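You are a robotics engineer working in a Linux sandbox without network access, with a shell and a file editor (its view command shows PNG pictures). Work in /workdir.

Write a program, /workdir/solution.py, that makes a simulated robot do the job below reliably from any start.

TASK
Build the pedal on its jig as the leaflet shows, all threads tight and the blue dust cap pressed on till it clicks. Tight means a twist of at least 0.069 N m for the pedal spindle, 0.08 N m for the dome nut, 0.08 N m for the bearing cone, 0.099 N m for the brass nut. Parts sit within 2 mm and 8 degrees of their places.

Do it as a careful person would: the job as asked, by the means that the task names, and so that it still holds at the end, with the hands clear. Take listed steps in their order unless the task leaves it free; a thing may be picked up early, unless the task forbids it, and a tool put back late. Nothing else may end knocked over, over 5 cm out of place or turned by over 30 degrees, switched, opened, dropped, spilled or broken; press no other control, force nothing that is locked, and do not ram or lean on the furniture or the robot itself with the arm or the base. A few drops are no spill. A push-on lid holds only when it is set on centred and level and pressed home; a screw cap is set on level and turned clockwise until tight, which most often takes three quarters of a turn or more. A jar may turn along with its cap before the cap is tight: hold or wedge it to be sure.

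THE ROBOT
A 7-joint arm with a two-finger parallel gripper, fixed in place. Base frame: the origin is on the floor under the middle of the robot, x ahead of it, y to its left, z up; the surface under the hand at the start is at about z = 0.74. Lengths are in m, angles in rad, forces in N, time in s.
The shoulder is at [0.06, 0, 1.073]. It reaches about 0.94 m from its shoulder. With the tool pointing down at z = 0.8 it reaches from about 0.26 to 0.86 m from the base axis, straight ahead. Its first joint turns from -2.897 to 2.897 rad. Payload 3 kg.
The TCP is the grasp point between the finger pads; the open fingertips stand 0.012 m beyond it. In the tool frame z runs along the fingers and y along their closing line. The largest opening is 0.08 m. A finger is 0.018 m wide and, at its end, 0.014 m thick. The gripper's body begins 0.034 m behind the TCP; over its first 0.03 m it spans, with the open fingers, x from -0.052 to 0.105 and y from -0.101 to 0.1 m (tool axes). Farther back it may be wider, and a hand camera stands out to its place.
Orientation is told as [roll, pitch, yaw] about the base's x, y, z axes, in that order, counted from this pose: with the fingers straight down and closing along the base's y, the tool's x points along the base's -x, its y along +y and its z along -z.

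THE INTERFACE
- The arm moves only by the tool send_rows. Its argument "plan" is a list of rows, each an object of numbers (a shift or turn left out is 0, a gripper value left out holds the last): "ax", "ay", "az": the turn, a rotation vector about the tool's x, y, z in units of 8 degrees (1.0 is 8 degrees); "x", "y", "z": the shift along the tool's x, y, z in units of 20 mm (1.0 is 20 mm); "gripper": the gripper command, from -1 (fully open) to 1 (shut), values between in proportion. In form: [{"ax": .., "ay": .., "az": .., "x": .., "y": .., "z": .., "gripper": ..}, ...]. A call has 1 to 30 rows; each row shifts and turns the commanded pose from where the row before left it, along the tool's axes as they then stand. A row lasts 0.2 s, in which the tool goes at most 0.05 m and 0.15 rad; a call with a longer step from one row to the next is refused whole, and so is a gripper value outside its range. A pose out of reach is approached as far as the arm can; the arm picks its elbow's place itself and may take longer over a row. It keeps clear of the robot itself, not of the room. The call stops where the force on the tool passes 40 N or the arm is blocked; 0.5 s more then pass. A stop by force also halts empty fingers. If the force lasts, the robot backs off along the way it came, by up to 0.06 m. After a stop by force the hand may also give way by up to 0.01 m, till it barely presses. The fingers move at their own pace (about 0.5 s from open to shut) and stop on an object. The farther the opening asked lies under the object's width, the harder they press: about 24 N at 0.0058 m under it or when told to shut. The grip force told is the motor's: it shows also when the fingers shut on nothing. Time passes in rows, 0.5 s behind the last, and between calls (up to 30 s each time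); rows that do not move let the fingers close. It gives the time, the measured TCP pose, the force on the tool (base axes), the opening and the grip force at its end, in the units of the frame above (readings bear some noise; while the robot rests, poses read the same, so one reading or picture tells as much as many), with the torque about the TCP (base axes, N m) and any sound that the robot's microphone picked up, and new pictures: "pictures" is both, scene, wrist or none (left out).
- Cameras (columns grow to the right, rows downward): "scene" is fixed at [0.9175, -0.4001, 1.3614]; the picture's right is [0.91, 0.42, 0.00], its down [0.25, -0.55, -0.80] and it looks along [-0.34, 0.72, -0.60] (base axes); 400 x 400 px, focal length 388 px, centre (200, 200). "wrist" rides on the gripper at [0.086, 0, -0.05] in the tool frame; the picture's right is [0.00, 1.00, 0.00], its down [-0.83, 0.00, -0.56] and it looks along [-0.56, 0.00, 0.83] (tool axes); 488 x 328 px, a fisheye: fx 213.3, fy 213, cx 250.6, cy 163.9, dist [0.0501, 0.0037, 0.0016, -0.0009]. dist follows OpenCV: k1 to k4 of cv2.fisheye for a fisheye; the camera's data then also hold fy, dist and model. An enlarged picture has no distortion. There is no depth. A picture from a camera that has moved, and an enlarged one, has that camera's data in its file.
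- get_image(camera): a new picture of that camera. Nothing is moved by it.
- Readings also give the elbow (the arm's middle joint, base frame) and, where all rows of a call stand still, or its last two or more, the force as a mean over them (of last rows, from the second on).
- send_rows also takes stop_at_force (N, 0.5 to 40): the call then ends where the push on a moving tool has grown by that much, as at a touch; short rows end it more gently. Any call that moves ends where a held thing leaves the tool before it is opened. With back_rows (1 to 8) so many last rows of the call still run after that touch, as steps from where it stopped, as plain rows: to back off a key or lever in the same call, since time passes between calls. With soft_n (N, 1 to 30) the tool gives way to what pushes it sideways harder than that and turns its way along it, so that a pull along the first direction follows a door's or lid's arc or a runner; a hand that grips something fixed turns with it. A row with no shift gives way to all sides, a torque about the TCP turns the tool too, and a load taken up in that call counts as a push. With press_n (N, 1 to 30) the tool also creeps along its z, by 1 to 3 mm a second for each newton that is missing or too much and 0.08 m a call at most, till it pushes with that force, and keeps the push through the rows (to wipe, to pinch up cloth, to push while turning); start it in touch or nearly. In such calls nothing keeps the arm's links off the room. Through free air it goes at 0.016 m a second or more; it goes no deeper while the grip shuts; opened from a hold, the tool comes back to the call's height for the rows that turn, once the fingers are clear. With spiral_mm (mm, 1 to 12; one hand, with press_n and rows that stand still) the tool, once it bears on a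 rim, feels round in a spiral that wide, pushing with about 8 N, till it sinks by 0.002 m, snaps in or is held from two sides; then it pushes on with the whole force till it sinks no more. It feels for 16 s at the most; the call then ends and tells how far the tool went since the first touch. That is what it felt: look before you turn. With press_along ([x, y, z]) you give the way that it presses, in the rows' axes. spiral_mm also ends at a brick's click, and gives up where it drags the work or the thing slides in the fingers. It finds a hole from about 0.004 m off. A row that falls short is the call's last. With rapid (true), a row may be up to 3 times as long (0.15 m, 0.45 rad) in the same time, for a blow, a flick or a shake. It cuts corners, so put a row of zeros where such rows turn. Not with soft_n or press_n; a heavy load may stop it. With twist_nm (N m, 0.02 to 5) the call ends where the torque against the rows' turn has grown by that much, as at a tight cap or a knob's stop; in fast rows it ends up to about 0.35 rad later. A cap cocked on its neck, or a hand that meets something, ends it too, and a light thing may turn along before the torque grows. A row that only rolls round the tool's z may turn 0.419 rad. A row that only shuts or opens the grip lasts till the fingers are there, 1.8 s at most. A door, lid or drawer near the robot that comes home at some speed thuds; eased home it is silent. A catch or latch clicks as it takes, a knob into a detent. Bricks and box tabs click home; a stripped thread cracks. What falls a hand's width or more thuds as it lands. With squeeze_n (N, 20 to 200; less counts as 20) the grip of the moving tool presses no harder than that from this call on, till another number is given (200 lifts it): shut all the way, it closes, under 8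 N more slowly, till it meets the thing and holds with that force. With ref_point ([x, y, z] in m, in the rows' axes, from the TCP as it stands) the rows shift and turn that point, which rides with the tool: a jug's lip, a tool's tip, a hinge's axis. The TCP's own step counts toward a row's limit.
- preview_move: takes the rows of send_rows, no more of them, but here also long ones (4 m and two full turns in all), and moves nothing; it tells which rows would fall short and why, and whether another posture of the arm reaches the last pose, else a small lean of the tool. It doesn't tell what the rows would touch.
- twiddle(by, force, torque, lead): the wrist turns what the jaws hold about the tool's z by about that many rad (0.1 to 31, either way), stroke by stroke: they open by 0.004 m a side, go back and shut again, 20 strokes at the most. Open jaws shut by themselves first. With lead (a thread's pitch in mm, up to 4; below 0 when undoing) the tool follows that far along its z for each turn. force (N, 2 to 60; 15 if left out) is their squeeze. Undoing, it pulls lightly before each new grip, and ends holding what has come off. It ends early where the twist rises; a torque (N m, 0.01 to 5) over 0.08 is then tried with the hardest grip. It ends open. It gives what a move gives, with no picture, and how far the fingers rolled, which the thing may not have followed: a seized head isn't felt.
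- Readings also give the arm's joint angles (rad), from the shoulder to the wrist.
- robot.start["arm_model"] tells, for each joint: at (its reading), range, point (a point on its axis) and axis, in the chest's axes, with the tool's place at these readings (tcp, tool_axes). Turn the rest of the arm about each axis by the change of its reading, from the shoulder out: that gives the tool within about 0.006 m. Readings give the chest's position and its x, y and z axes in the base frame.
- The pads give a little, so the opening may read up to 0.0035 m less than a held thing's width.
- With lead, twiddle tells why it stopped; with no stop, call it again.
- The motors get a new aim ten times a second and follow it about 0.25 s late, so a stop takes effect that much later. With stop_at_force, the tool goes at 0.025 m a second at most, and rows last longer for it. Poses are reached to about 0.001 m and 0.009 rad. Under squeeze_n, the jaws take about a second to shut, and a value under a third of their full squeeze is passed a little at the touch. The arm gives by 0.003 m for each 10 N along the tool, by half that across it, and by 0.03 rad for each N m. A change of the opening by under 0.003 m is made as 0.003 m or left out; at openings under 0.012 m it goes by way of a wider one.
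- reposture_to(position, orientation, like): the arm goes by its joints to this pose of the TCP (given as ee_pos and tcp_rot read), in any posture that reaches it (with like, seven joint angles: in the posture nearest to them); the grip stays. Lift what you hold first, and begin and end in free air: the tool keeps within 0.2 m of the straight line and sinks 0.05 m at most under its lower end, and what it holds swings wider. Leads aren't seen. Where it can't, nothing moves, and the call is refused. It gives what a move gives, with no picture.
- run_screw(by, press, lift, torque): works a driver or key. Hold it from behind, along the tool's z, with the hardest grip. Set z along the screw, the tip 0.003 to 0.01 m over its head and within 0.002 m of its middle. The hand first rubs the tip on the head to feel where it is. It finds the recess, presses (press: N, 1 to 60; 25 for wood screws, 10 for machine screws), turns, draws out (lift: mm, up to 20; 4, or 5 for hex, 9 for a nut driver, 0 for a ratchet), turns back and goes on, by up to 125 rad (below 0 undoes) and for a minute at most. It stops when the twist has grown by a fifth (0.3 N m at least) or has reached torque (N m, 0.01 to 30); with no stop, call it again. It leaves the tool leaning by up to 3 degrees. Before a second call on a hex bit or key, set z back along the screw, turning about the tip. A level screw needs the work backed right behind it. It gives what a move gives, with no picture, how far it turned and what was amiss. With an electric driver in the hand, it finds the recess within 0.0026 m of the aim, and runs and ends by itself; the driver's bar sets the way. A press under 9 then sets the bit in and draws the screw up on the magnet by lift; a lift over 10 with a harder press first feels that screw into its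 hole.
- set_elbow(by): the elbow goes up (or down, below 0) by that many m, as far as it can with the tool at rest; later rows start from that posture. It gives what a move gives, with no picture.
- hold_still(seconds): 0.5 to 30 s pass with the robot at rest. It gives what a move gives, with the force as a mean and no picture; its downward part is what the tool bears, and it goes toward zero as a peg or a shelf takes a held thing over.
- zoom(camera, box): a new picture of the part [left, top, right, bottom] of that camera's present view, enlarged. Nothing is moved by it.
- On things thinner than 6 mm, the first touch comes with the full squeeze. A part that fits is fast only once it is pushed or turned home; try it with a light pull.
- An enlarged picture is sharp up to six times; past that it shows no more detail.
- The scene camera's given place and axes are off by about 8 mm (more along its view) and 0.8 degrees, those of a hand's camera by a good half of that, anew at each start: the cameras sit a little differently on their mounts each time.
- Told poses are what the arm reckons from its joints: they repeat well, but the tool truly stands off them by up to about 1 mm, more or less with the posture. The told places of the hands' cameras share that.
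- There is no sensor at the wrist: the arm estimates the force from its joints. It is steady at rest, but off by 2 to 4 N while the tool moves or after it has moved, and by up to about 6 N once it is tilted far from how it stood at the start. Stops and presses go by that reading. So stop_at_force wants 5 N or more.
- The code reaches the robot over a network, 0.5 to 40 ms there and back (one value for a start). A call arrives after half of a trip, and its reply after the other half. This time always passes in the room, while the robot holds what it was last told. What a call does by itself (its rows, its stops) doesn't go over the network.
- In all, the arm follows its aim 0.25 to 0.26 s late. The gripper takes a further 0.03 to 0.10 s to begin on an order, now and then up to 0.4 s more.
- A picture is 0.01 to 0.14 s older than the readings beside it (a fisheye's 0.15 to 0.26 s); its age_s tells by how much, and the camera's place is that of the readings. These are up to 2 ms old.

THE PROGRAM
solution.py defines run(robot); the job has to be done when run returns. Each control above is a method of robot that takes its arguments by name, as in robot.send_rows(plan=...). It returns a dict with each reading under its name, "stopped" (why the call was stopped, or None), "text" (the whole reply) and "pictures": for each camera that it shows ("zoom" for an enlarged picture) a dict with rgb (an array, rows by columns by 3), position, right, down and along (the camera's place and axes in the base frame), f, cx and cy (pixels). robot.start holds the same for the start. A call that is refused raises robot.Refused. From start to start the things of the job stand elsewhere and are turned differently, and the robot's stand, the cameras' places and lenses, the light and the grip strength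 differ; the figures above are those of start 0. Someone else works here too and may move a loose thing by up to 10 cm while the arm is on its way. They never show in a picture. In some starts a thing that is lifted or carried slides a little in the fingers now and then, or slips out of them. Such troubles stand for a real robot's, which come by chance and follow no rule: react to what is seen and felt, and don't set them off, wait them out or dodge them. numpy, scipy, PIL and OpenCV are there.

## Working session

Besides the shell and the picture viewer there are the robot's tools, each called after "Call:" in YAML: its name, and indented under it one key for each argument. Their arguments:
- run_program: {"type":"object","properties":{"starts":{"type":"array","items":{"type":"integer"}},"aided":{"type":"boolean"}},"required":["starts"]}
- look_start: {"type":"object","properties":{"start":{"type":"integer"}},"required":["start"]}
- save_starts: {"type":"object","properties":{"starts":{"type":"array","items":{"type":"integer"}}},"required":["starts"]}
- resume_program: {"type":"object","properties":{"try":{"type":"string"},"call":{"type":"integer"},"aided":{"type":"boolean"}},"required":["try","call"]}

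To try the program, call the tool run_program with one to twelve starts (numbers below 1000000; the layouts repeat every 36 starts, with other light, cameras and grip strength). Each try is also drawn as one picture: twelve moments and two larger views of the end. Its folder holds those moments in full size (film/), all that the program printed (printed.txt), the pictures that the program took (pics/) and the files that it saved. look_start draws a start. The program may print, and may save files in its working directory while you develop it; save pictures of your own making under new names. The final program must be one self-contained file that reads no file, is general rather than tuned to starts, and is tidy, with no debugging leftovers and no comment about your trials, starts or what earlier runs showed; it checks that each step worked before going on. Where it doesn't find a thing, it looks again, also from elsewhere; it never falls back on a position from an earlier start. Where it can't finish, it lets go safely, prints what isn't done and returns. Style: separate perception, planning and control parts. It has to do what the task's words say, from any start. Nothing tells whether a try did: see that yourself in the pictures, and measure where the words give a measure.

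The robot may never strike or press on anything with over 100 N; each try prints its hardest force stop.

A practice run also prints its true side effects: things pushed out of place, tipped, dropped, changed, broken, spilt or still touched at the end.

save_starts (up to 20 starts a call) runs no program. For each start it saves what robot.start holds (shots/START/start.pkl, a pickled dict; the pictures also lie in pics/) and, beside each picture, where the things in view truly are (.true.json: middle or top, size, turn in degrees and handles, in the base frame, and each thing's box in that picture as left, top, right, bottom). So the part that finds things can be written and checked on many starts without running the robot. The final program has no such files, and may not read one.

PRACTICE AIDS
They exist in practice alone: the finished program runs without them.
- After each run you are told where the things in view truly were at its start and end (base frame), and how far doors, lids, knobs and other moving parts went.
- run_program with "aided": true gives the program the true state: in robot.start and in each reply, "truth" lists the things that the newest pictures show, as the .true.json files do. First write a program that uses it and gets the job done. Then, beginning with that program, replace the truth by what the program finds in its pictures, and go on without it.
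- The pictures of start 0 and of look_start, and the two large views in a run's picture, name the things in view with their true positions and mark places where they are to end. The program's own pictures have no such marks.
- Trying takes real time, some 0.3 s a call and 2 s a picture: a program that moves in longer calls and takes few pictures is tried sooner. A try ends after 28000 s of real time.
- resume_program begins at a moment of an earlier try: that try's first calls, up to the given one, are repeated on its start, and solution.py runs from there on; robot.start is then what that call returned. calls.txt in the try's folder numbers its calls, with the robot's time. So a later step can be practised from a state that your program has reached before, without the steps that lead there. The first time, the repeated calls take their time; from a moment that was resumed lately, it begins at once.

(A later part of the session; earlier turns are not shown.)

Call:
run_program:
  starts: [1066,1076,1038,1057,1073,1079,329,332,334,340,343,327]
  aided: true

```text
start 1066: the program ran to its end; ended at 1572 s after 849 calls; force stops 0; side effects: none; picture: runs/052_start1066/film.png
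truly, at the start (base frame, m): red seal ring middle [0.364, 0.407, 0.766], turned -49.0 degrees; ball cage middle [0.403, 0.362, 0.764], turned -49.0 degrees; ball cage middle [0.443, 0.317, 0.764], turned -49.0 degrees; rod plate middle [0.373, 0.293, 0.783], turned -12.0 degrees; pedal barrel middle [0.562, 0.448, 0.785], turned -49.0 degrees; rubber block middle [0.634, 0.133, 0.785], turned -143.0 degrees; amber reflector middle [0.723, 0.195, 0.779], turned -43.0 degrees; rubber block middle [0.504, 0.247, 0.775], turned -52.0 degrees; amber reflector middle [0.765, 0.155, 0.779], turned -43.0 degrees; cup plate middle [0.442, 0.396, 0.767], turned -49.0 degrees; pedal spindle middle [0.506, 0.512, 0.816], turned -49.0 degrees; bearing cone middle [0.682, 0.151, 0.766], turned -43.0 degrees; blue dust cap middle [0.58, 0.191, 0.754], turned -159.0 degrees
truly, at the end (base frame, m): red seal ring middle [0.612, 0.315, 0.798], turned -94.0 degrees; rod plate middle [0.612, 0.315, 0.843], turned -45.0 degrees; pedal barrel middle [0.612, 0.315, 0.842], turned 8.0 degrees; rubber block middle [0.589, 0.338, 0.842], turned 135.0 degrees; rubber block middle [0.635, 0.292, 0.842], turned -45.0 degrees; amber reflector middle [0.581, 0.345, 0.846], turned -45.0 degrees; cup plate middle [0.612, 0.315, 0.88], turned -46.0 degrees; pedal spindle middle [0.612, 0.315, 0.838], turned 36.0 degrees; dome nut middle [0.633, 0.294, 0.886], turned -60.0 degrees; dome nut middle [0.591, 0.336, 0.886], turned 50.0 degrees; blue dust cap middle [0.612, 0.315, 0.894], turned -83.0 degrees; steel parts board middle [0.474, 0.424, 0.754], turned -49.0 degrees; pedal leaflet middle [0.819, 0.513, 0.873], turned -37.0 degrees; rubber parts board middle [0.752, 0.14, 0.753], turned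 -43.0 degrees
The pedal is built.

start 1076: the program ran to its end; ended at 1729 s after 927 calls; force stops 0; side effects: none; picture: runs/052_start1076/film.png
truly, at the start (base frame, m): red seal ring middle [0.397, 0.393, 0.766], turned -53.0 degrees; ball cage middle [0.433, 0.345, 0.764], turned -53.0 degrees; ball cage middle [0.47, 0.298, 0.764], turned -53.0 degrees; rod plate middle [0.613, 0.148, 0.783], turned 47.0 degrees; pedal barrel middle [0.598, 0.419, 0.785], turned -53.0 degrees; rubber block middle [0.545, 0.239, 0.775], turned 45.0 degrees; amber reflector middle [0.74, 0.186, 0.779], turned -45.0 degrees; rubber block middle [0.92, 0.136, 0.775], turned -43.0 degrees; amber reflector middle [0.781, 0.145, 0.779], turned -45.0 degrees; cup plate middle [0.475, 0.377, 0.767], turned -53.0 degrees; cone washer middle [0.739, 0.103, 0.763], turned -45.0 degrees; pedal spindle middle [0.547, 0.487, 0.816], turned -53.0 degrees; dome nut middle [0.569, 0.057, 0.746], turned 109.0 degrees; dome nut middle [0.83, 0.146, 0.756], turned -83.0 degrees; bearing cone middle [0.698, 0.144, 0.766], turned -45.0 degrees; brass nut middle [0.78, 0.062, 0.763], turned -45.0 degrees
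truly, at the end (base frame, m): red seal ring middle [0.647, 0.279, 0.798], turned -24.0 degrees; rod plate middle [0.647, 0.28, 0.843], turned -46.0 degrees; pedal barrel middle [0.647, 0.279, 0.842], turned 6.0 degrees; rubber block middle [0.67, 0.256, 0.842], turned -46.0 degrees; amber reflector middle [0.677, 0.25, 0.846], turned -46.0 degrees; rubber block middle [0.623, 0.304, 0.842], turned 135.0 degrees; cup plate middle [0.647, 0.28, 0.88], turned -47.0 degrees; pedal spindle middle [0.647, 0.279, 0.838], turned 47.0 degrees; dome nut middle [0.668, 0.258, 0.886], turned -49.0 degrees; dome nut middle [0.626, 0.301, 0.886], turned 160.0 degrees; blue dust cap middle [0.647, 0.28, 0.894], turned -59.0 degrees; steel parts board middle [0.508, 0.402, 0.754], turned -53.0 degrees; pedal leaflet middle [0.885, 0.413, 0.873], turned -36.0 degrees; rubber parts board middle [0.767, 0.131, 0.753], turned -45.0 degrees
The pedal is built.

start 1038: the program ran to its end; ended at 1840 s after 1035 calls; force stops 0; side effects: none; picture: runs/052_start1038/film.png
truly, at the start (base frame, m): red seal ring middle [0.4, 0.442, 0.766], turned -45.0 degrees; ball cage middle [0.443, 0.4, 0.764], turned -45.0 degrees; ball cage middle [0.486, 0.358, 0.764], turned -45.0 degrees; rod plate middle [0.432, 0.574, 0.784], turned -50.0 degrees; pedal barrel middle [0.595, 0.497, 0.785], turned -45.0 degrees; rubber block middle [0.695, 0.05, 0.775], turned -48.0 degrees; amber reflector middle [0.767, 0.253, 0.779], turned -51.0 degrees; rubber block middle [0.577, 0.252, 0.775], turned 133.0 degrees; amber reflector middle [0.803, 0.208, 0.779], turned -51.0 degrees; cup plate middle [0.48, 0.437, 0.767], turned -45.0 degrees; cone washer middle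 [0.757, 0.17, 0.763], turned -51.0 degrees; pedal spindle middle [0.535, 0.557, 0.816], turned -45.0 degrees; dome nut middle [0.725, 0.349, 0.746], turned 167.0 degrees; bearing cone middle [0.72, 0.215, 0.766], turned -51.0 degrees; brass nut middle [0.794, 0.125, 0.763], turned -51.0 degrees; blue dust cap middle [0.515, 0.267, 0.754], turned -120.0 degrees
truly, at the end (base frame, m): red seal ring middle [0.647, 0.35, 0.798], turned -60.0 degrees; rod plate middle [0.647, 0.35, 0.843], turned -45.0 degrees; pedal barrel middle [0.647, 0.35, 0.842], turned -17.0 degrees; rubber block middle [0.671, 0.327, 0.842], turned -43.0 degrees; amber reflector middle [0.678, 0.32, 0.846], turned -43.0 degrees; rubber block middle [0.623, 0.373, 0.842], turned 135.0 degrees; cup plate middle [0.647, 0.35, 0.88], turned -46.0 degrees; pedal spindle middle [0.647, 0.35, 0.838], turned 57.0 degrees; dome nut middle [0.669, 0.329, 0.886], turned 115.0 degrees; dome nut middle [0.626, 0.371, 0.886], turned 57.0 degrees; blue dust cap middle [0.647, 0.35, 0.894], turned -57.0 degrees; steel parts board middle [0.509, 0.467, 0.754], turned -45.0 degrees; pedal leaflet middle [0.875, 0.481, 0.873], turned -42.0 degrees; rubber parts board middle [0.787, 0.195, 0.753], turned -51.0 degrees
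The pedal is built.

start 1057: the program ran to its end; ended at 1732 s after 953 calls; force stops 0; side effects: none; picture: runs/052_start1057/film.png
truly, at the start (base frame, m): red seal ring middle [0.3, 0.544, 0.766], turned -56.0 degrees; ball cage middle [0.333, 0.494, 0.764], turned -56.0 degrees; ball cage middle [0.367, 0.445, 0.764], turned -56.0 degrees; rod plate middle [0.433, 0.362, 0.783], turned 39.0 degrees; pedal barrel middle [0.501, 0.56, 0.785], turned -56.0 degrees; rubber block middle [0.679, 0.44, 0.753], turned 36.0 degrees; amber reflector middle [0.67, 0.323, 0.779], turned -48.0 degrees; rubber block middle [0.806, 0.289, 0.785], turned -53.0 degrees; amber reflector middle [0.709, 0.279, 0.779], turned -48.0 degrees; cup plate middle [0.376, 0.524, 0.767], turned -56.0 degrees; pedal spindle middle [0.453, 0.631, 0.816], turned -56.0 degrees; dome nut middle [0.332, 0.4, 0.746], turned 6.0 degrees; bearing cone middle [0.626, 0.283, 0.766], turned -48.0 degrees; blue dust cap middle [0.582, 0.462, 0.764], turned 84.0 degrees; rubber parts board middle [0.694, 0.266, 0.753], turned -48.0 degrees
truly, at the end (base frame, m): red seal ring middle [0.576, 0.421, 0.798], turned -46.0 degrees; rod plate middle [0.576, 0.421, 0.843], turned -46.0 degrees; pedal barrel middle [0.576, 0.421, 0.842], turned -21.0 degrees; rubber block middle [0.6, 0.397, 0.842], turned -45.0 degrees; rubber block middle [0.553, 0.444, 0.842], turned 135.0 degrees; amber reflector middle [0.546, 0.451, 0.846], turned -45.0 degrees; cup plate middle [0.577, 0.421, 0.88], turned -47.0 degrees; pedal spindle middle [0.576, 0.421, 0.838], turned 29.0 degrees; dome nut middle [0.555, 0.442, 0.886], turned 177.0 degrees; dome nut middle [0.597, 0.4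, 0.886], turned 118.0 degrees; blue dust cap middle [0.577, 0.421, 0.894], turned 98.0 degrees; steel parts board middle [0.411, 0.547, 0.754], turned -56.0 degrees; pedal leaflet middle [0.754, 0.612, 0.873], turned -42.0 degrees; rubber parts board middle [0.694, 0.266, 0.753], turned -48.0 degrees
The pedal is built.

start 1073: the program ran to its end; ended at 1527 s after 835 calls; force stops 0; side effects: none; picture: runs/052_start1073/film.png
truly, at the start (base frame, m): red seal ring middle [0.384, 0.434, 0.766], turned -45.0 degrees; ball cage middle [0.426, 0.391, 0.764], turned -45.0 degrees; ball cage middle [0.468, 0.349, 0.764], turned -45.0 degrees; rod plate middle [0.598, 0.27, 0.783], turned 10.0 degrees; pedal barrel middle [0.579, 0.487, 0.785], turned -45.0 degrees; rubber block middle [0.486, 0.248, 0.775], turned 16.0 degrees; amber reflector middle [0.743, 0.162, 0.779], turned -38.0 degrees; rubber block middle [0.892, 0.117, 0.785], turned 54.0 degrees; amber reflector middle [0.789, 0.126, 0.779], turned -38.0 degrees; cup plate middle [0.463, 0.428, 0.767], turned -45.0 degrees; cone washer middle [0.751, 0.078, 0.763], turned -38.0 degrees; pedal spindle middle [0.519, 0.547, 0.816], turned -45.0 degrees; dome nut middle [0.812, 0.225, 0.756], turned -10.0 degrees; bearing cone middle [0.706, 0.114, 0.766], turned -38.0 degrees; brass nut middle [0.797, 0.043, 0.763], turned -38.0 degrees; blue dust cap middle [0.641, 0.199, 0.754], turned -103.0 degrees
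truly, at the end (base frame, m): red seal ring middle [0.682, 0.315, 0.798], turned -48.0 degrees; rod plate middle [0.682, 0.315, 0.843], turned -45.0 degrees; pedal barrel middle [0.682, 0.315, 0.842], turned -2.0 degrees; rubber block middle [0.706, 0.291, 0.842], turned -44.0 degrees; amber reflector middle [0.713, 0.285, 0.846], turned -45.0 degrees; rubber block middle [0.658, 0.338, 0.842], turned 135.0 degrees; cup plate middle [0.683, 0.315, 0.88], turned -45.0 degrees; dome nut middle [0.704, 0.294, 0.886], turned 67.0 degrees; dome nut middle [0.661, 0.336, 0.886], turned -144.0 degrees; blue dust cap middle [0.683, 0.315, 0.894], turned -28.0 degrees; steel parts board middle [0.492, 0.457, 0.754], turned -45.0 degrees; pedal leaflet middle [0.827, 0.56, 0.873], turned -29.0 degrees; rubber parts board middle [0.776, 0.11, 0.753], turned -38.0 degrees
The pedal is built.

start 1079: the program ran to its end; ended at 1614 s after 884 calls; force stops 0; side effects: none; picture: runs/052_start1079/film.png
truly, at the start (base frame, m): red seal ring middle [0.427, 0.387, 0.766], turned -44.0 degrees; ball cage middle [0.47, 0.346, 0.764], turned -44.0 degrees; ball cage middle [0.514, 0.304, 0.764], turned -44.0 degrees; rod plate middle [0.357, 0.456, 0.783], turned 66.0 degrees; pedal barrel middle [0.621, 0.445, 0.785], turned -44.0 degrees; rubber block middle [0.637, 0.1, 0.775], turned -24.0 degrees; amber reflector middle [0.771, 0.223, 0.779], turned -38.0 degrees; rubber block middle [0.781, 0.357, 0.775], turned -102.0 degrees; amber reflector middle [0.817, 0.187, 0.779], turned -38.0 degrees; cup plate middle [0.506, 0.383, 0.767], turned -44.0 degrees; pedal spindle middle [0.56, 0.504, 0.816], turned -44.0 degrees; bearing cone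 middle [0.734, 0.175, 0.766], turned -38.0 degrees; blue dust cap middle [0.651, 0.299, 0.764], turned -53.0 degrees; steel parts board middle [0.536, 0.414, 0.754], turned -44.0 degrees
truly, at the end (base frame, m): red seal ring middle [0.682, 0.315, 0.798], turned 166.0 degrees; rod plate middle [0.682, 0.315, 0.843], turned -46.0 degrees; pedal barrel middle [0.682, 0.315, 0.842], turned 3.0 degrees; rubber block middle [0.706, 0.292, 0.842], turned -44.0 degrees; amber reflector middle [0.713, 0.285, 0.846], turned -44.0 degrees; rubber block middle [0.659, 0.339, 0.842], turned 135.0 degrees; cup plate middle [0.683, 0.315, 0.88], turned -47.0 degrees; pedal spindle middle [0.682, 0.315, 0.838], turned 71.0 degrees; dome nut middle [0.661, 0.337, 0.886], turned 51.0 degrees; dome nut middle [0.703, 0.294, 0.886], turned -64.0 degrees; blue dust cap middle [0.683, 0.315, 0.894], turned -43.0 degrees; steel parts board middle [0.536, 0.414, 0.754], turned -44.0 degrees; pedal leaflet middle [0.924, 0.46, 0.873], turned -49.0 degrees; rubber parts board middle [0.804, 0.171, 0.753], turned -38.0 degrees
The pedal is built.

start 329: the program ran to its end; ended at 1961 s after 1076 calls; force stops 0; side effects: none; picture: runs/052_start329/film.png
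truly, at the start (base frame, m): red seal ring middle [0.331, 0.496, 0.766], turned -48.0 degrees; rod plate middle [0.717, 0.524, 0.75], turned 116.0 degrees; pedal barrel middle [0.529, 0.539, 0.785], turned -48.0 degrees; rubber block middle [0.557, 0.358, 0.775], turned 3.0 degrees; amber reflector middle [0.737, 0.318, 0.779], turned -49.0 degrees; rubber block middle [0.626, 0.167, 0.753], turned 151.0 degrees; amber reflector middle [0.775, 0.274, 0.779], turned -49.0 degrees; cup plate middle [0.41, 0.486, 0.767], turned -48.0 degrees; pedal spindle middle [0.473, 0.602, 0.816], turned -48.0 degrees; bearing cone middle [0.692, 0.278, 0.766], turned -49.0 degrees; blue dust cap middle [0.614, 0.291, 0.755], turned -130.0 degrees; folded yellow t-shirt middle [0.265, 0.753, 0.771], turned -44.0 degrees; folded yellow t-shirt middle [0.269, 0.763, 0.75], turned -46.0 degrees; steel parts board middle [0.442, 0.514, 0.754], turned -48.0 degrees
truly, at the end (base frame, m): red seal ring middle [0.647, 0.42, 0.798], turned -98.0 degrees; rod plate middle [0.647, 0.421, 0.843], turned 135.0 degrees; pedal barrel middle [0.647, 0.421, 0.842], turned -19.0 degrees; rubber block middle [0.67, 0.398, 0.842], turned -46.0 degrees; amber reflector middle [0.678, 0.391, 0.846], turned -45.0 degrees; rubber block middle [0.623, 0.445, 0.842], turned 135.0 degrees; cup plate middle [0.648, 0.421, 0.88], turned -46.0 degrees; dome nut middle [0.626, 0.443, 0.886], turned -10.0 degrees; dome nut middle [0.668, 0.4, 0.886], turned -55.0 degrees; blue dust cap middle [0.648, 0.421, 0.894], turned -86.0 degrees; steel parts board middle [0.442, 0.514, 0.754], turned -48.0 degrees; pedal leaflet middle [0.882, 0.58, 0.873], turned -40.0 degrees; rubber parts board middle [0.76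, 0.261, 0.753], turned -49.0 degrees
The pedal is built.

start 332: the program ran to its end; ended at 1962 s after 1052 calls; force stops 0; side effects: none; picture: runs/052_start332/film.png
truly, at the start (base frame, m): red seal ring middle [0.411, 0.363, 0.766], turned -49.0 degrees; ball cage middle [0.45, 0.318, 0.764], turned -49.0 degrees; ball cage middle [0.489, 0.272, 0.764], turned -49.0 degrees; rod plate middle [0.607, 0.224, 0.75], turned 116.0 degrees; pedal barrel middle [0.609, 0.403, 0.785], turned -49.0 degrees; rubber block middle [0.644, 0.091, 0.775], turned 67.0 degrees; amber reflector middle [0.827, 0.175, 0.779], turned -43.0 degrees; rubber block middle [0.64, 0.174, 0.775], turned 63.0 degrees; amber reflector middle [0.87, 0.136, 0.779], turned -43.0 degrees; cup plate middle [0.489, 0.352, 0.767], turned -49.0 degrees; cone washer middle [0.829, 0.092, 0.763], turned -43.0 degrees; pedal spindle middle [0.554, 0.467, 0.816], turned -49.0 degrees; dome nut middle [0.741, 0.396, 0.746], turned 114.0 degrees; dome nut middle [0.809, 0.288, 0.746], turned -11.0 degrees; bearing cone middle [0.786, 0.132, 0.766], turned -43.0 degrees; brass nut middle [0.871, 0.053, 0.763], turned -43.0 degrees
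truly, at the end (base frame, m): red seal ring middle [0.718, 0.279, 0.798], turned 155.0 degrees; rod plate middle [0.718, 0.279, 0.843], turned 134.0 degrees; pedal barrel middle [0.718, 0.28, 0.842], turned 7.0 degrees; rubber block middle [0.741, 0.256, 0.842], turned -46.0 degrees; amber reflector middle [0.748, 0.249, 0.846], turned -46.0 degrees; rubber block middle [0.695, 0.303, 0.842], turned 136.0 degrees; cup plate middle [0.718, 0.28, 0.88], turned -47.0 degrees; dome nut middle [0.739, 0.258, 0.886], turned 3.0 degrees; dome nut middle [0.697, 0.301, 0.886], turned 49.0 degrees; blue dust cap middle [0.718, 0.28, 0.894], turned -51.0 degrees; steel parts board middle [0.521, 0.379, 0.754], turned -49.0 degrees; pedal leaflet middle [0.886, 0.5, 0.873], turned -56.0 degrees; rubber parts board middle [0.856, 0.121, 0.753], turned -43.0 degrees
The pedal is built.

start 334: the program ran to its end; ended at 1845 s after 992 calls; force stops 0; side effects: none; picture: runs/052_start334/film.png
truly, at the start (base frame, m): red seal ring middle [0.313, 0.447, 0.766], turned -38.0 degrees; ball cage middle [0.36, 0.41, 0.764], turned -38.0 degrees; ball cage middle [0.407, 0.373, 0.764], turned -38.0 degrees; rod plate middle [0.476, 0.406, 0.755], turned 89.0 degrees; pedal barrel middle [0.501, 0.523, 0.785], turned -38.0 degrees; rubber block middle [0.653, 0.093, 0.775], turned -14.0 degrees; amber reflector middle [0.705, 0.292, 0.779], turned -45.0 degrees; rubber block middle [0.824, 0.335, 0.775], turned 140.0 degrees; amber reflector middle [0.746, 0.251, 0.779], turned -45.0 degrees; cup plate middle [0.392, 0.451, 0.767], turned -38.0 degrees; pedal spindle middle [0.434, 0.576, 0.816], turned -38.0 degrees; bearing cone middle [0.663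, 0.25, 0.766], turned -45.0 degrees; blue dust cap middle [0.88, 0.315, 0.754], turned 38.0 degrees
truly, at the end (base frame, m): red seal ring middle [0.611, 0.385, 0.798], turned 157.0 degrees; rod plate middle [0.612, 0.386, 0.843], turned -44.0 degrees; pedal barrel middle [0.611, 0.386, 0.842], turned 6.0 degrees; rubber block middle [0.588, 0.409, 0.842], turned 135.0 degrees; rubber block middle [0.635, 0.363, 0.842], turned -45.0 degrees; amber reflector middle [0.581, 0.417, 0.846], turned -45.0 degrees; cup plate middle [0.612, 0.386, 0.88], turned -46.0 degrees; pedal spindle middle [0.612, 0.385, 0.838], turned 32.0 degrees; dome nut middle [0.59, 0.407, 0.886], turned 172.0 degrees; dome nut middle [0.633, 0.365, 0.886], turned 180.0 degrees; blue dust cap middle [0.612, 0.386, 0.894], turned -147.0 degrees; steel parts board middle [0.419, 0.484, 0.754], turned -38.0 degrees; pedal leaflet middle [0.827, 0.559, 0.873], turned -45.0 degrees; rubber parts board middle [0.732, 0.237, 0.753], turned -45.0 degrees
The pedal is built.

start 340: the program ran to its end; ended at 1761 s after 944 calls; force stops 0; side effects: none; picture: runs/052_start340/film.png
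truly, at the start (base frame, m): red seal ring middle [0.388, 0.313, 0.766], turned -26.0 degrees; ball cage middle [0.442, 0.287, 0.764], turned -26.0 degrees; ball cage middle [0.496, 0.26, 0.764], turned -26.0 degrees; rod plate middle [0.568, 0.196, 0.783], turned -52.0 degrees; pedal barrel middle [0.555, 0.427, 0.785], turned -26.0 degrees; rubber block middle [0.86, -0.018, 0.775], turned 96.0 degrees; amber reflector middle [0.778, 0.175, 0.779], turned -49.0 degrees; rubber block middle [0.704, -0.028, 0.775], turned -131.0 degrees; amber reflector middle [0.816, 0.131, 0.779], turned -49.0 degrees; cup plate middle [0.465, 0.333, 0.767], turned -26.0 degrees; pedal spindle middle [0.479, 0.464, 0.816], turned -26.0 degrees; bearing cone middle [0.733, 0.135, 0.766], turned -49.0 degrees; blue dust cap middle [0.535, 0.143, 0.754], turned 20.0 degrees
truly, at the end (base frame, m): red seal ring middle [0.683, 0.244, 0.798], turned -31.0 degrees; rod plate middle [0.682, 0.245, 0.843], turned -45.0 degrees; pedal barrel middle [0.682, 0.244, 0.842], turned -128.0 degrees; rubber block middle [0.659, 0.268, 0.842], turned 135.0 degrees; rubber block middle [0.706, 0.221, 0.842], turned -45.0 degrees; amber reflector middle [0.652, 0.275, 0.846], turned -45.0 degrees; cup plate middle [0.683, 0.244, 0.88], turned -46.0 degrees; pedal spindle middle [0.682, 0.244, 0.838], turned 74.0 degrees; dome nut middle [0.703, 0.223, 0.886], turned 155.0 degrees; dome nut middle [0.661, 0.266, 0.886], turned 80.0 degrees; blue dust cap middle [0.683, 0.244, 0.894], turned -27.0 degrees; steel parts board middle [0.484, 0.371, 0.754], turned -26.0 degrees; pedal leaflet middle [0.881, 0.446, 0.873], turned -42.0 degrees; rubber parts board middle [0.801, 0.118, 0.753],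 turned -49.0 degrees
The pedal is built.

start 343: the program ran to its end; ended at 1810 s after 1020 calls; force stops 0; side effects: none; picture: runs/052_start343/film.png
truly, at the start (base frame, m): red seal ring middle [0.311, 0.481, 0.766], turned -45.0 degrees; ball cage middle [0.354, 0.439, 0.764], turned -45.0 degrees; ball cage middle [0.396, 0.396, 0.764], turned -45.0 degrees; rod plate middle [0.507, 0.325, 0.785], turned -143.0 degrees; pedal barrel middle [0.507, 0.535, 0.785], turned -45.0 degrees; rubber block middle [0.574, 0.252, 0.775], turned -36.0 degrees; amber reflector middle [0.672, 0.242, 0.779], turned -45.0 degrees; rubber block middle [0.623, 0.485, 0.775], turned -142.0 degrees; amber reflector middle [0.713, 0.201, 0.779], turned -45.0 degrees; cup plate middle [0.391, 0.476, 0.767], turned -45.0 degrees; cone washer middle [0.671, 0.158, 0.763], turned -45.0 degrees; pedal spindle middle [0.447, 0.595, 0.816], turned -45.0 degrees; dome nut middle [0.796, 0.177, 0.756], turned 71.0 degrees; dome nut middle [0.606, 0.063, 0.746], turned 91.0 degrees; bearing cone middle [0.629, 0.199, 0.766], turned -45.0 degrees; brass nut middle [0.712, 0.118, 0.763], turned -45.0 degrees
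truly, at the end (base frame, m): red seal ring middle [0.577, 0.35, 0.798], turned 118.0 degrees; rod plate middle [0.576, 0.35, 0.843], turned -46.0 degrees; pedal barrel middle [0.576, 0.35, 0.842], turned -5.0 degrees; rubber block middle [0.553, 0.374, 0.842], turned 136.0 degrees; amber reflector middle [0.607, 0.32, 0.846], turned -46.0 degrees; rubber block middle [0.6, 0.327, 0.842], turned -46.0 degrees; cup plate middle [0.577, 0.35, 0.88], turned -47.0 degrees; pedal spindle middle [0.576, 0.35, 0.838], turned 40.0 degrees; dome nut middle [0.555, 0.372, 0.886], turned -8.0 degrees; dome nut middle [0.597, 0.329, 0.886], turned -61.0 degrees; blue dust cap middle [0.577, 0.35, 0.894], turned -23.0 degrees; steel parts board middle [0.42, 0.505, 0.754], turned -45.0 degrees; pedal leaflet middle [0.806, 0.525, 0.873], turned -46.0 degrees; rubber parts board middle [0.699, 0.187, 0.753], turned -45.0 degrees
The pedal is built.

start 327: the program ran to its end; ended at 1634 s after 914 calls; force stops 0; side effects: none; picture: runs/052_start327/film.png
truly, at the start (base frame, m): red seal ring middle [0.378, 0.577, 0.766], turned -53.0 degrees; ball cage middle [0.451, 0.481, 0.764], turned -53.0 degrees; rod plate middle [0.344, 0.672, 0.783], turned 28.0 degrees; pedal barrel middle [0.579, 0.604, 0.785], turned -53.0 degrees; rubber block middle [0.636, 0.351, 0.785], turned -121.0 degrees; amber reflector middle [0.738, 0.422, 0.779], turned -45.0 degrees; rubber block middle [0.724, 0.169, 0.775], turned -150.0 degrees; amber reflector middle [0.779, 0.381, 0.779], turned -45.0 degrees; cup plate middle [0.456, 0.56, 0.767], turned -53.0 degrees; cone washer middle [0.737, 0.338, 0.763], turned -45.0 degrees; pedal spindle middle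 [0.527, 0.671, 0.816], turned -53.0 degrees; dome nut middle [0.538, 0.337, 0.746], turned 135.0 degrees; dome nut middle [0.596, 0.31, 0.746], turned 164.0 degrees; bearing cone middle [0.695, 0.379, 0.766], turned -45.0 degrees; brass nut middle [0.778, 0.297, 0.763], turned -45.0 degrees; blue dust cap middle [0.719, 0.559, 0.754], turned 53.0 degrees
truly, at the end (base frame, m): red seal ring middle [0.646, 0.492, 0.798], turned 155.0 degrees; rod plate middle [0.647, 0.492, 0.843], turned -46.0 degrees; pedal barrel middle [0.647, 0.492, 0.842], turned -12.0 degrees; rubber block middle [0.624, 0.515, 0.842], turned 134.0 degrees; amber reflector middle [0.677, 0.462, 0.846], turned -45.0 degrees; rubber block middle [0.67, 0.468, 0.842], turned -45.0 degrees; cup plate middle [0.647, 0.492, 0.88], turned -47.0 degrees; pedal spindle middle [0.647, 0.491, 0.838], turned 77.0 degrees; dome nut middle [0.626, 0.513, 0.886], turned -18.0 degrees; dome nut middle [0.668, 0.47, 0.886], turned 7.0 degrees; blue dust cap middle [0.647, 0.492, 0.894], turned -8.0 degrees; steel parts board middle [0.489, 0.586, 0.754], turned -53.0 degrees; rubber parts board middle [0.765, 0.367, 0.753], turned -45.0 degrees; pedal leaflet middle [0.859, 0.684, 0.873], turned -31.0 degrees
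The pedal is built.
```

```bash
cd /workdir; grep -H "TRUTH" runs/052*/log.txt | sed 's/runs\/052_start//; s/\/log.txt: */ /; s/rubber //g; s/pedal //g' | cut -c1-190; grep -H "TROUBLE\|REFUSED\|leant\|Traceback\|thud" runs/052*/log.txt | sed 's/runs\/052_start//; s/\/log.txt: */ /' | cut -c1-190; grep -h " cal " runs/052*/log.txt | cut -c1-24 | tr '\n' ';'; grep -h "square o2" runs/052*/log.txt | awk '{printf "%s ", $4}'
```

```text
1038 1809 1015 TRUTH bearing cone -130.0; brass nut -117.0; cone washer 130.0; cup plate -48.0; dome nut 55.0; dome nut 113.0; spindle 57.0; rod plate -47.0; block 132.0; block -45.0
1038 1835 1033 TRUTH bearing cone -130.0; brass nut -117.0; cone washer 130.0; cup plate -46.0; dome nut 57.0; dome nut 115.0; spindle 57.0; rod plate -45.0; block 135.0; block -43.0
1057 1703 935 TRUTH bearing cone 155.0; brass nut -168.0; cone washer 118.0; cup plate -48.0; dome nut 176.0; dome nut 116.0; spindle 29.0; rod plate -47.0; block 133.0; block -50.0
1057 1727 951 TRUTH bearing cone 155.0; brass nut -168.0; cone washer 118.0; cup plate -47.0; dome nut 177.0; dome nut 118.0; spindle 29.0; rod plate -46.0; block 135.0; block -45.0
1066 1543 828 TRUTH bearing cone 100.0; brass nut -110.0; cone washer 16.0; cup plate -48.0; dome nut 49.0; dome nut -61.0; spindle 36.0; rod plate -46.0; block 134.0; block -46.0
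1066 1568 847 TRUTH bearing cone 100.0; brass nut -110.0; cone washer 16.0; cup plate -46.0; dome nut 50.0; spindle 36.0; rod plate -45.0; block 135.0; block -45.0
1073 1499 814 TRUTH bearing cone 97.0; brass nut -106.0; cone washer 110.0; cup plate -47.0; dome nut -146.0; dome nut 65.0; spindle 56.0; rod plate -46.0; block 134.0; block -48.0
1073 1523 833 TRUTH bearing cone 97.0; brass nut -106.0; cone washer 110.0; cup plate -45.0; dome nut -144.0; dome nut 67.0; spindle 56.0; rod plate -45.0; block 135.0; block -44.0
1076 1700 907 TRUTH bearing cone 98.0; brass nut -52.0; cone washer 134.0; cup plate -48.0; dome nut 159.0; dome nut -50.0; spindle 47.0; rod plate -47.0; block 131.0; block -47.0
1076 1724 925 TRUTH bearing cone 98.0; brass nut -52.0; cone washer 134.0; cup plate -47.0; dome nut 160.0; dome nut -49.0; spindle 47.0; rod plate -46.0; block 135.0; block -46.0
1079 1584 866 TRUTH bearing cone 99.0; brass nut -123.0; cone washer 81.0; cup plate -48.0; dome nut 50.0; dome nut -65.0; spindle 71.0; rod plate -47.0; block 134.0; block -43.0
1079 1610 882 TRUTH bearing cone 99.0; brass nut -123.0; cone washer 81.0; cup plate -47.0; dome nut 51.0; dome nut -64.0; spindle 71.0; rod plate -46.0; block 135.0; block -44.0
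327 1600 892 TRUTH bearing cone 37.0; brass nut 24.0; cone washer -11.0; cup plate -48.0; dome nut -19.0; dome nut 6.0; spindle 77.0; rod plate -47.0; block 133.0; block -47.0
327 1629 912 TRUTH bearing cone 37.0; brass nut 24.0; cone washer -11.0; cup plate -47.0; dome nut -18.0; dome nut 7.0; spindle 77.0; rod plate -46.0; block 134.0; block -45.0
329 1929 1056 TRUTH bearing cone 36.0; brass nut -105.0; cone washer -35.0; cup plate -48.0; dome nut -12.0; dome nut -57.0; spindle 37.0; rod plate 133.0; block 135.0; block -47.0
329 1956 1074 TRUTH bearing cone 36.0; brass nut -105.0; cone washer -35.0; cup plate -46.0; dome nut -10.0; dome nut -55.0; spindle 37.0; rod plate 135.0; block 135.0; block -46.0
332 1930 1032 TRUTH bearing cone 94.0; brass nut -101.0; cone washer 75.0; cup plate -48.0; dome nut 48.0; dome nut 2.0; spindle 51.0; rod plate 133.0; block 135.0; block -47.0
332 1958 1050 TRUTH bearing cone 94.0; brass nut -101.0; cone washer 75.0; cup plate -47.0; dome nut 49.0; dome nut 3.0; spindle 51.0; rod plate 134.0; block 136.0; block -46.0
334 1812 970 TRUTH bearing cone -20.0; brass nut -98.0; cone washer 102.0; cup plate -48.0; dome nut 170.0; dome nut 178.0; spindle 32.0; rod plate -47.0; block 133.0; block -47.0
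334 1840 990 TRUTH bearing cone -20.0; brass nut -98.0; cone washer 102.0; cup plate -46.0; dome nut 172.0; dome nut 180.0; spindle 32.0; rod plate -44.0; block 135.0; block -45.0
340 1728 924 TRUTH bearing cone 154.0; brass nut -110.0; cone washer 118.0; cup plate -48.0; dome nut 78.0; dome nut 153.0; spindle 74.0; rod plate -47.0; block 133.0; block -47.0
340 1757 942 TRUTH bearing cone 154.0; brass nut -110.0; cone washer 118.0; cup plate -46.0; dome nut 80.0; dome nut 155.0; spindle 74.0; rod plate -45.0; block 135.0; block -45.0
343 1776 999 TRUTH bearing cone -26.0; brass nut -42.0; cone washer 24.0; cup plate -48.0; dome nut -9.0; dome nut -62.0; spindle 40.0; rod plate -47.0; block 134.0; block -47.0
343 1805 1018 TRUTH bearing cone -26.0; brass nut -42.0; cone washer 24.0; cup plate -47.0; dome nut -8.0; dome nut -61.0; spindle 40.0; rod plate -46.0; block 136.0; block -46.0
1038 866 511 TROUBLE the dome nut was not found o79.9 F0.1
1057 575 323 TROUBLE the barrel slipped out of the jaws o0.0 F27.8
327 337 172 REFUSED reposture_to it found no way there; nothing moved
327 1195 669 TROUBLE the cone did not go on o80.0 F0.1
327 1347 744   * send_rows z202.2 F [2.5, -2.2, -2.1] o0.0 heard: thud | stopped in row 7: the held thing left the tool; the commanded pose is now the measured one
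327 1348 745 TROUBLE the brass nut slipped out of the jaws o0.0 F25.4
329 219 142 REFUSED reposture_to it found no way there; nothing moved
332 160 104 TROUBLE the dome nut slipped out of the jaws o0.0 F17.3
334 1133 614 TROUBLE the dome nut was not found o80.0 F0.0
340 865 514   * send_rows z194.6 F [0.7, -0.1, -0.6] o0.0 heard: thud | stopped in row 11: the held thing left the tool; the commanded pose is now the measured one
340 866 515 TROUBLE the dome nut slipped out of the jaws o0.0 F34.3
343 347 183   * send_rows z196.0 F [-1.9, -0.2, 4.1] o23.4 heard: thud | stopped in row 14: the held thing left the tool; the commanded pose is now the measured one
343 347 183 TROUBLE the seal slipped out of the jaws o23.4 F0.1
343 1512 847   * send_rows z202.3 F [0.2, -2.0, 1.8] o0.0 heard: thud | stopped in row 10: the held thing left the tool; the commanded pose is now the measured one
343 1513 848 TROUBLE the brass nut slipped out of the jaws o0.0 F34.7
  45  55 cal 6 s0.78 [64;  41  54 cal 6 s0.81 [57;  42  54 cal 6 s0.81 [61;  41  54 cal 6 s0.84 [68;  45  55 cal 6 s0.73 [64;  41  54 cal 6 s0.79 [68;  42  54 cal 6 s0.86 [64;  43  54 cal 6 s0.80 [64;  42  54 cal 6 s0.82 [71;  42  54 cal 6 s0.83 [61;  45  54 cal 6 s0.81 [68;  42  54 cal 6 s0.76 [57;o25.9 o25.9 o25.9 o25.9 o26.0 o26.0 o25.9 o26.2 o26.3 o25.9 o26.0 o26.0 o26.0 o26.0 o26.0 o26.0 o25.8 o26.1 o26.0 o25.8 o26.0 o26.0 o26.4 o26.1 
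```

```bash
cd /workdir; grep -B9 -A12 "did not go on" runs/052_start327/log.txt | cut -c1-170; echo; grep -B4 -A4 "was not found" runs/052_start1038/log.txt runs/052_start334/log.txt -h | cut -c1-200; grep -c twiddle runs/052*/log.txt | tr '\n' ' '; echo; grep -c "rose to the torque" runs/052*/log.txt | sed 's/.*://' | tr '\n' ' '; grep -c "snap" runs/052*/log.txt | sed 's/.*://' | tr '\n' ' '; echo; for f in runs/052*/log.txt; do awk '/== STEP/{if(n)printf "%s:%d ",s,n; n=0; s=$5} /twiddle/{n++} END{print ""}' $f; done; grep -h "line #.* cage" runs/052*/log.txt | awk '{printf "%s/%s ",$6,$9}'
```

```text
1168 650  hold #89 s0.97 d [ 0.29 -0.01  4.88] [-0.1  1.5  0. ] o14.1
1168 650  seat #90 s0.91 (0.4 0.3 163.3 y0.0 t0.0) was (0.1 0.1 163.3 y0.0 t0.0)
1171 654  hold #91 s0.98 d [ 0.   -0.01  0.01] [ 0. -0.  0.] o14.1
1171 654  seat #92 s0.91 (0.2 0.1 163.3 y-0.0 t0.0) was (0.1 0.1 163.3 y0.0 t0.0)
1174 656  align 2 [-0.3  0.3 -0.1] 0.5deg
1179 658   * send_rows z171.1 F [2.0, -1.2, -0.5] o7.0 stopped in row 6: the held thing left the tool; the commanded pose is now the measured one
1179 658  release (0.1 0.2 148.4 y-68.4 t0.1)
1189 666  line #93 cone s0.95 (0.1 0.0 146.7 y58.8 t0.0) exp 149.2 1.5s
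1195 669  line #94 cone s0.95 (0.1 0.0 146.7 y58.8 t0.0) exp 149.2 2.2s
1195 669 TROUBLE the cone did not go on o80.0 F0.1
1198 670 == STEP 13 cone real 2191 cpu 163
1204 673  align 2 [0.2 0.3 0.1] 0.2deg
1239 685  line #95 cone s0.87 (0.1 0.0 143.7 y34.4 t0.0) exp 143.7 0.5s
1248 687   * twiddle z160.6 F [2.4, -1.7, -1.1] o24.5 fingers rolled: 1.92 | strokes: 2
1258 689   * twiddle z162.3 F [1.1, -0.4, -0.9] o24.3 fingers rolled: 1.92 | strokes: 2
1268 691   * twiddle z160.3 F [1.5, -2.0, -1.2] o24.5 fingers rolled: 1.92 | strokes: 2
1283 693   * twiddle z160.0 F [1.0, -1.1, -1.9] o25.6 fingers rolled: 0.035 | strokes: 2 | stopped: the twist at the wrist rose to the torque asked for
1292 700  line #96 cone s0.87 (0.0 0.0 142.7 y21.5 t0.1) exp 142.6 1.4s
1292 700 == STEP 14 washer real 2450 cpu 166
1296 703  look #97 washer s0.81 flat (171.7 -44.9 22.1 y0.1 t0.0) moved 0.8 0.2s
1296 703  plan fitting washer c1.3 w18 pad[0 4] pick f149 l0 o28 > f-180 l0 z154 o28 0.5s
1300 706  conf #98 s0.85 alone 0.77/121 flat (171.7 -45.0 22.1 y-120.0 t0.0) d [-0.1  0.  -0. ]

 845 500 == STEP 10 dome nut real 1398 cpu 138
 852 503  look #71 dome nut s0.05 flat (-320.8 -139.3 0.0 y166.5 t0.0) moved 0.4 0.4s
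 861 508  look #72 dome nut s0.04 flat (-321.0 -138.9 0.0 y163.7 t0.0) moved 0.8 1.3s
 866 511  look #73 dome nut s0.04 flat (-339.9 -125.8 5.8 y-125.7 t90.0) moved 20.3 1.6s
 866 511 TROUBLE the dome nut was not found o79.9 F0.1
 869 512 == STEP 10 dome nut real 1427 cpu 142
 881 521  seat #0 s0.81 (30.6 0.5 146.1 y0.5 t0.0) was (30.5 0.3 146.1 y0.4 t0.0)
 881 521  line #74 dome nut s0.22 (32.1 -0.8 140.5 y-2.8 t0.2) exp 139.3 1.1s
 888 524  seat #0 s0.76 (30.4 0.3 146.1 y0.5 t0.0) was (30.6 0.5 146.1 y0.5 t0.0)
--
1114 605 == STEP 11 dome nut real 1912 cpu 162
1122 608  look #82 dome nut s0.13 flat (332.5 -104.0 5.5 y-158.9 t90.0) moved 8.6 0.7s
1128 611  look #83 dome nut s0.18 flat (328.8 -93.5 5.5 y-54.4 t90.0) moved 11.1 1.2s
1133 614  look #84 dome nut s0.19 flat (355.0 -100.6 0.0 y64.3 t0.1) moved 36.9 2.4s
1133 614 TROUBLE the dome nut was not found o80.0 F0.0
1136 615 == STEP 11 dome nut real 1943 cpu 167
1144 621  seat #0 s0.74 (-29.8 1.5 146.1 y-2.1 t0.0) was (-29.3 1.5 146.1 y-2.1 t0.0)
1144 621  line #85 dome nut s0.18 (-30.8 1.6 141.2 y26.8 t0.0) exp 139.3 1.5s
1149 624  seat #0 s0.65 (-29.8 1.6 146.1 y-2.1 t0.0) was (-29.8 1.5 146.1 y-2.1 t0.0)
runs/052_start1038/log.txt:20 runs/052_start1057/log.txt:19 runs/052_start1066/log.txt:17 runs/052_start1073/log.txt:17 runs/052_start1076/log.txt:14 runs/052_start1079/log.txt:17 runs/052_start327/log.txt:18 runs/052_start329/log.txt:19 runs/052_start332/log.txt:17 runs/052_start334/log.txt:22 runs/052_start340/log.txt:22 runs/052_start343/log.txt:22 
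5 5 5 5 5 5 5 5 5 5 5 5 1 1 1 1 1 1 1 1 1 1 1 1 
0:5 10:4 11:3 13:4 15:4 
0:5 10:4 11:3 13:4 15:3 
0:4 10:3 11:3 13:4 15:3 
0:4 10:3 11:3 13:3 15:4 
0:3 10:3 11:3 13:3 15:2 
0:4 10:4 11:4 13:3 15:2 
0:4 10:3 11:3 13:4 15:4 
0:4 10:4 11:3 13:4 15:4 
0:4 10:4 11:3 13:3 15:3 
0:7 10:3 11:3 13:5 15:4 
0:5 10:5 11:4 13:4 15:4 
0:4 10:4 11:4 13:5 15:5 
s0.80/61.1 s0.56/140.2 s0.66/61.3 s0.71/140.2 s0.73/61.1 s0.74/140.2 s0.62/61.1 s0.81/140.2 s0.73/61.1 s0.65/140.3 s0.79/61.1 s0.52/140.2 s0.76/61.1 s0.58/140.2 s0.74/61.1 s0.77/140.2 s0.75/61.1 s0.64/140.2 s0.73/61.1 s0.74/140.2 s0.71/61.1 s0.63/140.2 s0.82/61.1 s0.45/140.2 
```

```bash
cd /workdir; for f in runs/052*/log.txt runs/049*/log.txt; do awk -v f=$f 'BEGIN{sub(/runs\//,"",f); sub(/\/log.txt/,"",f); printf "%-14s",f} /rose to the torque/{match($0,/rolled: [0-9.]+/); r=substr($0,RSTART+8,RLENGTH-8); w=1} /line #/{if(w){printf "  %5.2f z%s",r,$(NF-5); w=0}} END{print ""}' $f; done
```

```text
052_start1038    1.12 z33.9   1.33 z139.7   1.45 z139.9   1.13 z142.4   1.05 z156.3
052_start1057    1.12 z34.0   1.47 z139.7   1.05 z139.7   0.31 z142.6   1.12 z156.5
052_start1066    1.12 z34.2   1.17 z139.8   1.47 z139.6   1.05 z142.9   1.13 z156.6
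052_start1073    0.73 z34.2   1.27 z139.8   0.04 z139.8   0.04 z142.8   0.38 z156.7
052_start1076    0.73 z34.3   1.27 z140.0   1.57 z139.8   0.04 z142.8   1.12 z156.5
052_start1079    1.12 z34.3   1.17 z139.7   1.47 z139.7   1.06 z142.7   1.13 z156.4
052_start327     1.12 z34.1   1.27 z139.8   1.47 z139.8   0.04 z142.7   0.21 z156.4
052_start329     1.12 z33.9   1.05 z139.7   1.45 z139.8   1.05 z142.6   0.38 z156.1
052_start332     0.04 z34.4   1.27 z139.8   1.47 z140.0   0.04 z143.2   0.38 z156.8
052_start334     0.52 z33.8   1.17 z139.5   1.47 z139.8   1.12 z142.7   0.21 z156.5
052_start340     0.98 z33.7   0.16 z140.2   0.21 z139.9   0.31 z142.6   1.12 z156.7
052_start343     1.13 z34.1   1.27 z139.7   1.47 z139.7   1.13 z142.6   0.38 z156.7
049_start1025    1.13 z34.2   1.40 z139.6   1.12 z139.7   0.05 z142.5   1.13 z156.4
049_start1035    1.12 z33.6   1.40 z139.8   0.21 z139.6   0.21 z142.5   1.34 z156.3
049_start1066    0.73 z32.7
049_start1076    0.75 z34.1   1.27 z139.7
049_start288     1.12 z34.2   1.12 z139.5   0.04 z140.0   0.04 z142.9   0.38 z156.5
049_start290     0.73 z33.9   1.27 z139.4   1.47 z139.5   0.04 z142.8   1.12 z156.5
049_start292     0.04 z34.2   1.05 z139.7   0.04 z140.2   0.04 z142.8   0.38 z156.7
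049_start295     1.12 z33.9   1.24 z139.6   1.47 z139.8   1.12 z142.7   0.38 z156.5
049_start308     1.12 z34.5   1.13 z139.8   1.47 z139.7   0.04 z143.1   1.34 z156.8
049_start312     0.04 z33.8   1.24 z139.5   0.04 z139.3   1.03 z142.6   0.38 z156.3
049_start313     0.04 z33.9   1.05 z139.9   1.45 z139.7   0.04 z142.7   0.37 z156.5
049_start34      0.04 z34.1   1.27 z139.9   1.47 z139.7   1.05 z142.8   0.21 z156.4
```

```bash
cd /workdir; cat src/*.py > solution.py; python3 -m py_compile solution.py; awk 'length>120' solution.py; wc -l solution.py; sed -n 1,20p solution.py; python3 - <<'EOF'
import ast,re,collections
src=open('solution.py').read(); t=ast.parse(src)
uses=collections.Counter()
for n in ast.walk(t):
    if isinstance(n,ast.Name) and isinstance(n.ctx,ast.Load): uses[n.id]+=1
    if isinstance(n,ast.Attribute) and isinstance(n.ctx,ast.Load): uses[n.attr]+=1
for n in ast.walk(t):
    if isinstance(n,(ast.FunctionDef,ast.ClassDef)) and not uses[n.name] and not n.name.startswith('__'): print('unused def',n.name)
    if isinstance(n,ast.Name) and isinstance(n.ctx,ast.Store) and not uses[n.id] and n.id!='_': print('unused name',n.id,n.lineno)
    if isinstance(n,ast.Attribute) and isinstance(n.ctx,ast.Store) and not uses[n.attr]: print('unused attr',n.attr,n.lineno)
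    if isinstance(n,(ast.Import,ast.ImportFrom)):
        for a in n.names:
            if not uses[a.asname or a.name]: print('unused import',a.name)
    if isinstance(n,ast.FunctionDef):
        loads={m.id for m in ast.walk(n) if isinstance(m,ast.Name) and isinstance(m.ctx,ast.Load)}
        stores={m.id for m in ast.walk(n) if isinstance(m,ast.Name) and isinstance(m.ctx,ast.Store)}|{a.arg for a in n.args.args}
        for s in stores-loads-{'_','self'}: print('unused local',n.name,s)
        if n.end_lineno-n.lineno>40: print('long',n.name,n.end_lineno-n.lineno)
EOF
grep -n -i "open(\|pickle\|print(\|truth\|debug\|start [0-9]\|run [0-9]\|trial\|TODO\|earlier" solution.py; grep -n "^ *#\|  # " solution.py | grep -v "# -----" | sed 's/^[0-9]*:.*#/#/' | head -90
```

```text
3228 solution.py
"""Builds the block pedal on its jig.

The file has four parts: models (shapes of the parts, the fixtures and the hand), perception
(model-based vision with the wrist camera), planning (kinematics, clearance, grasps) and
control (motions and the steps of the leaflet).
"""
import contextlib
import copy
import functools
import itertools
import math
import operator
from dataclasses import dataclass

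import cv2
import numpy as np
from scipy.spatial import ConvexHull, cKDTree
from scipy.spatial.transform import Rotation

MM = 0.001
3226:            print(f'Stopped: {trouble}.')
3228:    print(f'Not done: {", ".join(left)}.' if left else 'The pedal is built.')
# sorts tuples that begin with a score or a cost
# Models
# corner points and bounding planes of each convex piece
# point and tangent of each sample on a sharp edge
# centre, radius, slope of each sample on a round surface's outline
# degrees about its axis after which it looks the same; 0 if it is round
# directions, other than its axis, that point up when it lies still
# closing line, width and contact points (mm) of each way to grip it; best first
# whether it works either way up
# the hardest grip that it may get (N)
# whether shut jaws would squash it
# the share of its width that it loses in a grip
# whether its holder sets its heading
# further pinches for when it has fallen between other things
# directions that point up when it has fallen onto its edge or against something
# of a part whose outline stays the same when it is turned over: what does change
# What each board carries when it is stocked: the part and the place of its foot (mm).
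# the thickness of the boards and of the jig's base
# how far the fingers reach beyond the TCP
# well above the least that counts as tight (N m)
# height of its foot above the bench where the thread begins to hold it up
# height of the TCP above its foot while it is turned
# height above the bench under which the turning fingers would meet other parts
# the step whose part it goes onto; None for the jig
# its place along the mate's x axis
# degrees between its x axis and the mate's
# where it meets the mate
# from where down it may be let go
# for a part that would tip the pedal if it were pushed in farther
# degrees by which its mate can turn on its own seat
# how far the mate's mouth is apt to lie off its place along the mate's x axis
# of the hand, in degrees, so that it passes the spindle
# another way to do the step, taken where there is room for it
# of one stroke on a thread, centred where the jaws close across the pedal
# half the length and width of a flat top that things can stand on
# the board that has a peg for it, and its place there
# the parts of the steps that are done
# kinds and places of parts that a near look did not bear out
# the corners of the table's top
# Perception
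# from the real camera to this picture's
# the hand's shapes and their poses in the camera's frame
# where the robot reckons the camera to sit
# Likenesses from which a place is worth a visit, a thing counts as found, as found beyond doubt, and as well seen.
# mm within which edges are sought, round by round
# by how much an unexpected pose has to fit better than the expected one
# Planning
# the second joint's angle beyond which the elbow is behind the robot's stand
# the floor has a margin of its own
# the part in the tool's frame
# the point of the part that lies between the pads
# length of the way down
# poses through which the tool goes on from there
# the part's pose as the grip takes it
# Points of the pad (tool's x and z, mm) that can take the contact, and what each costs.
# Gap between each open finger and the part, margin to other things, and what each costs.
# costs of plans that are taken at once, after a detour, and if nothing else helps
# mm over its mate at which a part is looked at; it may have slid down in the jaws
# between a part and the blade that comes down behind it
# degrees by which jaws that cannot come square to a part may turn it
# room that the hand's body wants wherever it takes a part
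# tool poses at which something went wrong
# Control
# what it holds, and how
# the pose in which that stood on its peg, if it did
# Places of the camera and middles of its pictures for an overview (jig's frame), a second choice after the first.
# Heading (from the jig's y axis), lean, distance and height of the camera for each calibration view.
# the parts that the last survey did not find
# Shifts (mm, ahead of the camera and to its left) with which a part is tried on its mate.
# mm above its seat up to which a part counts as home
# mm by which a part that could tip the pedal is put in before another look
# whatever it is, the hand is still to be freed
```

```bash
cd /workdir; cat src/*.py | cmp - solution.py && echo same; wc -l solution.py; python -m py_compile solution.py && echo ok
```

```text
same
3228 solution.py
ok
```

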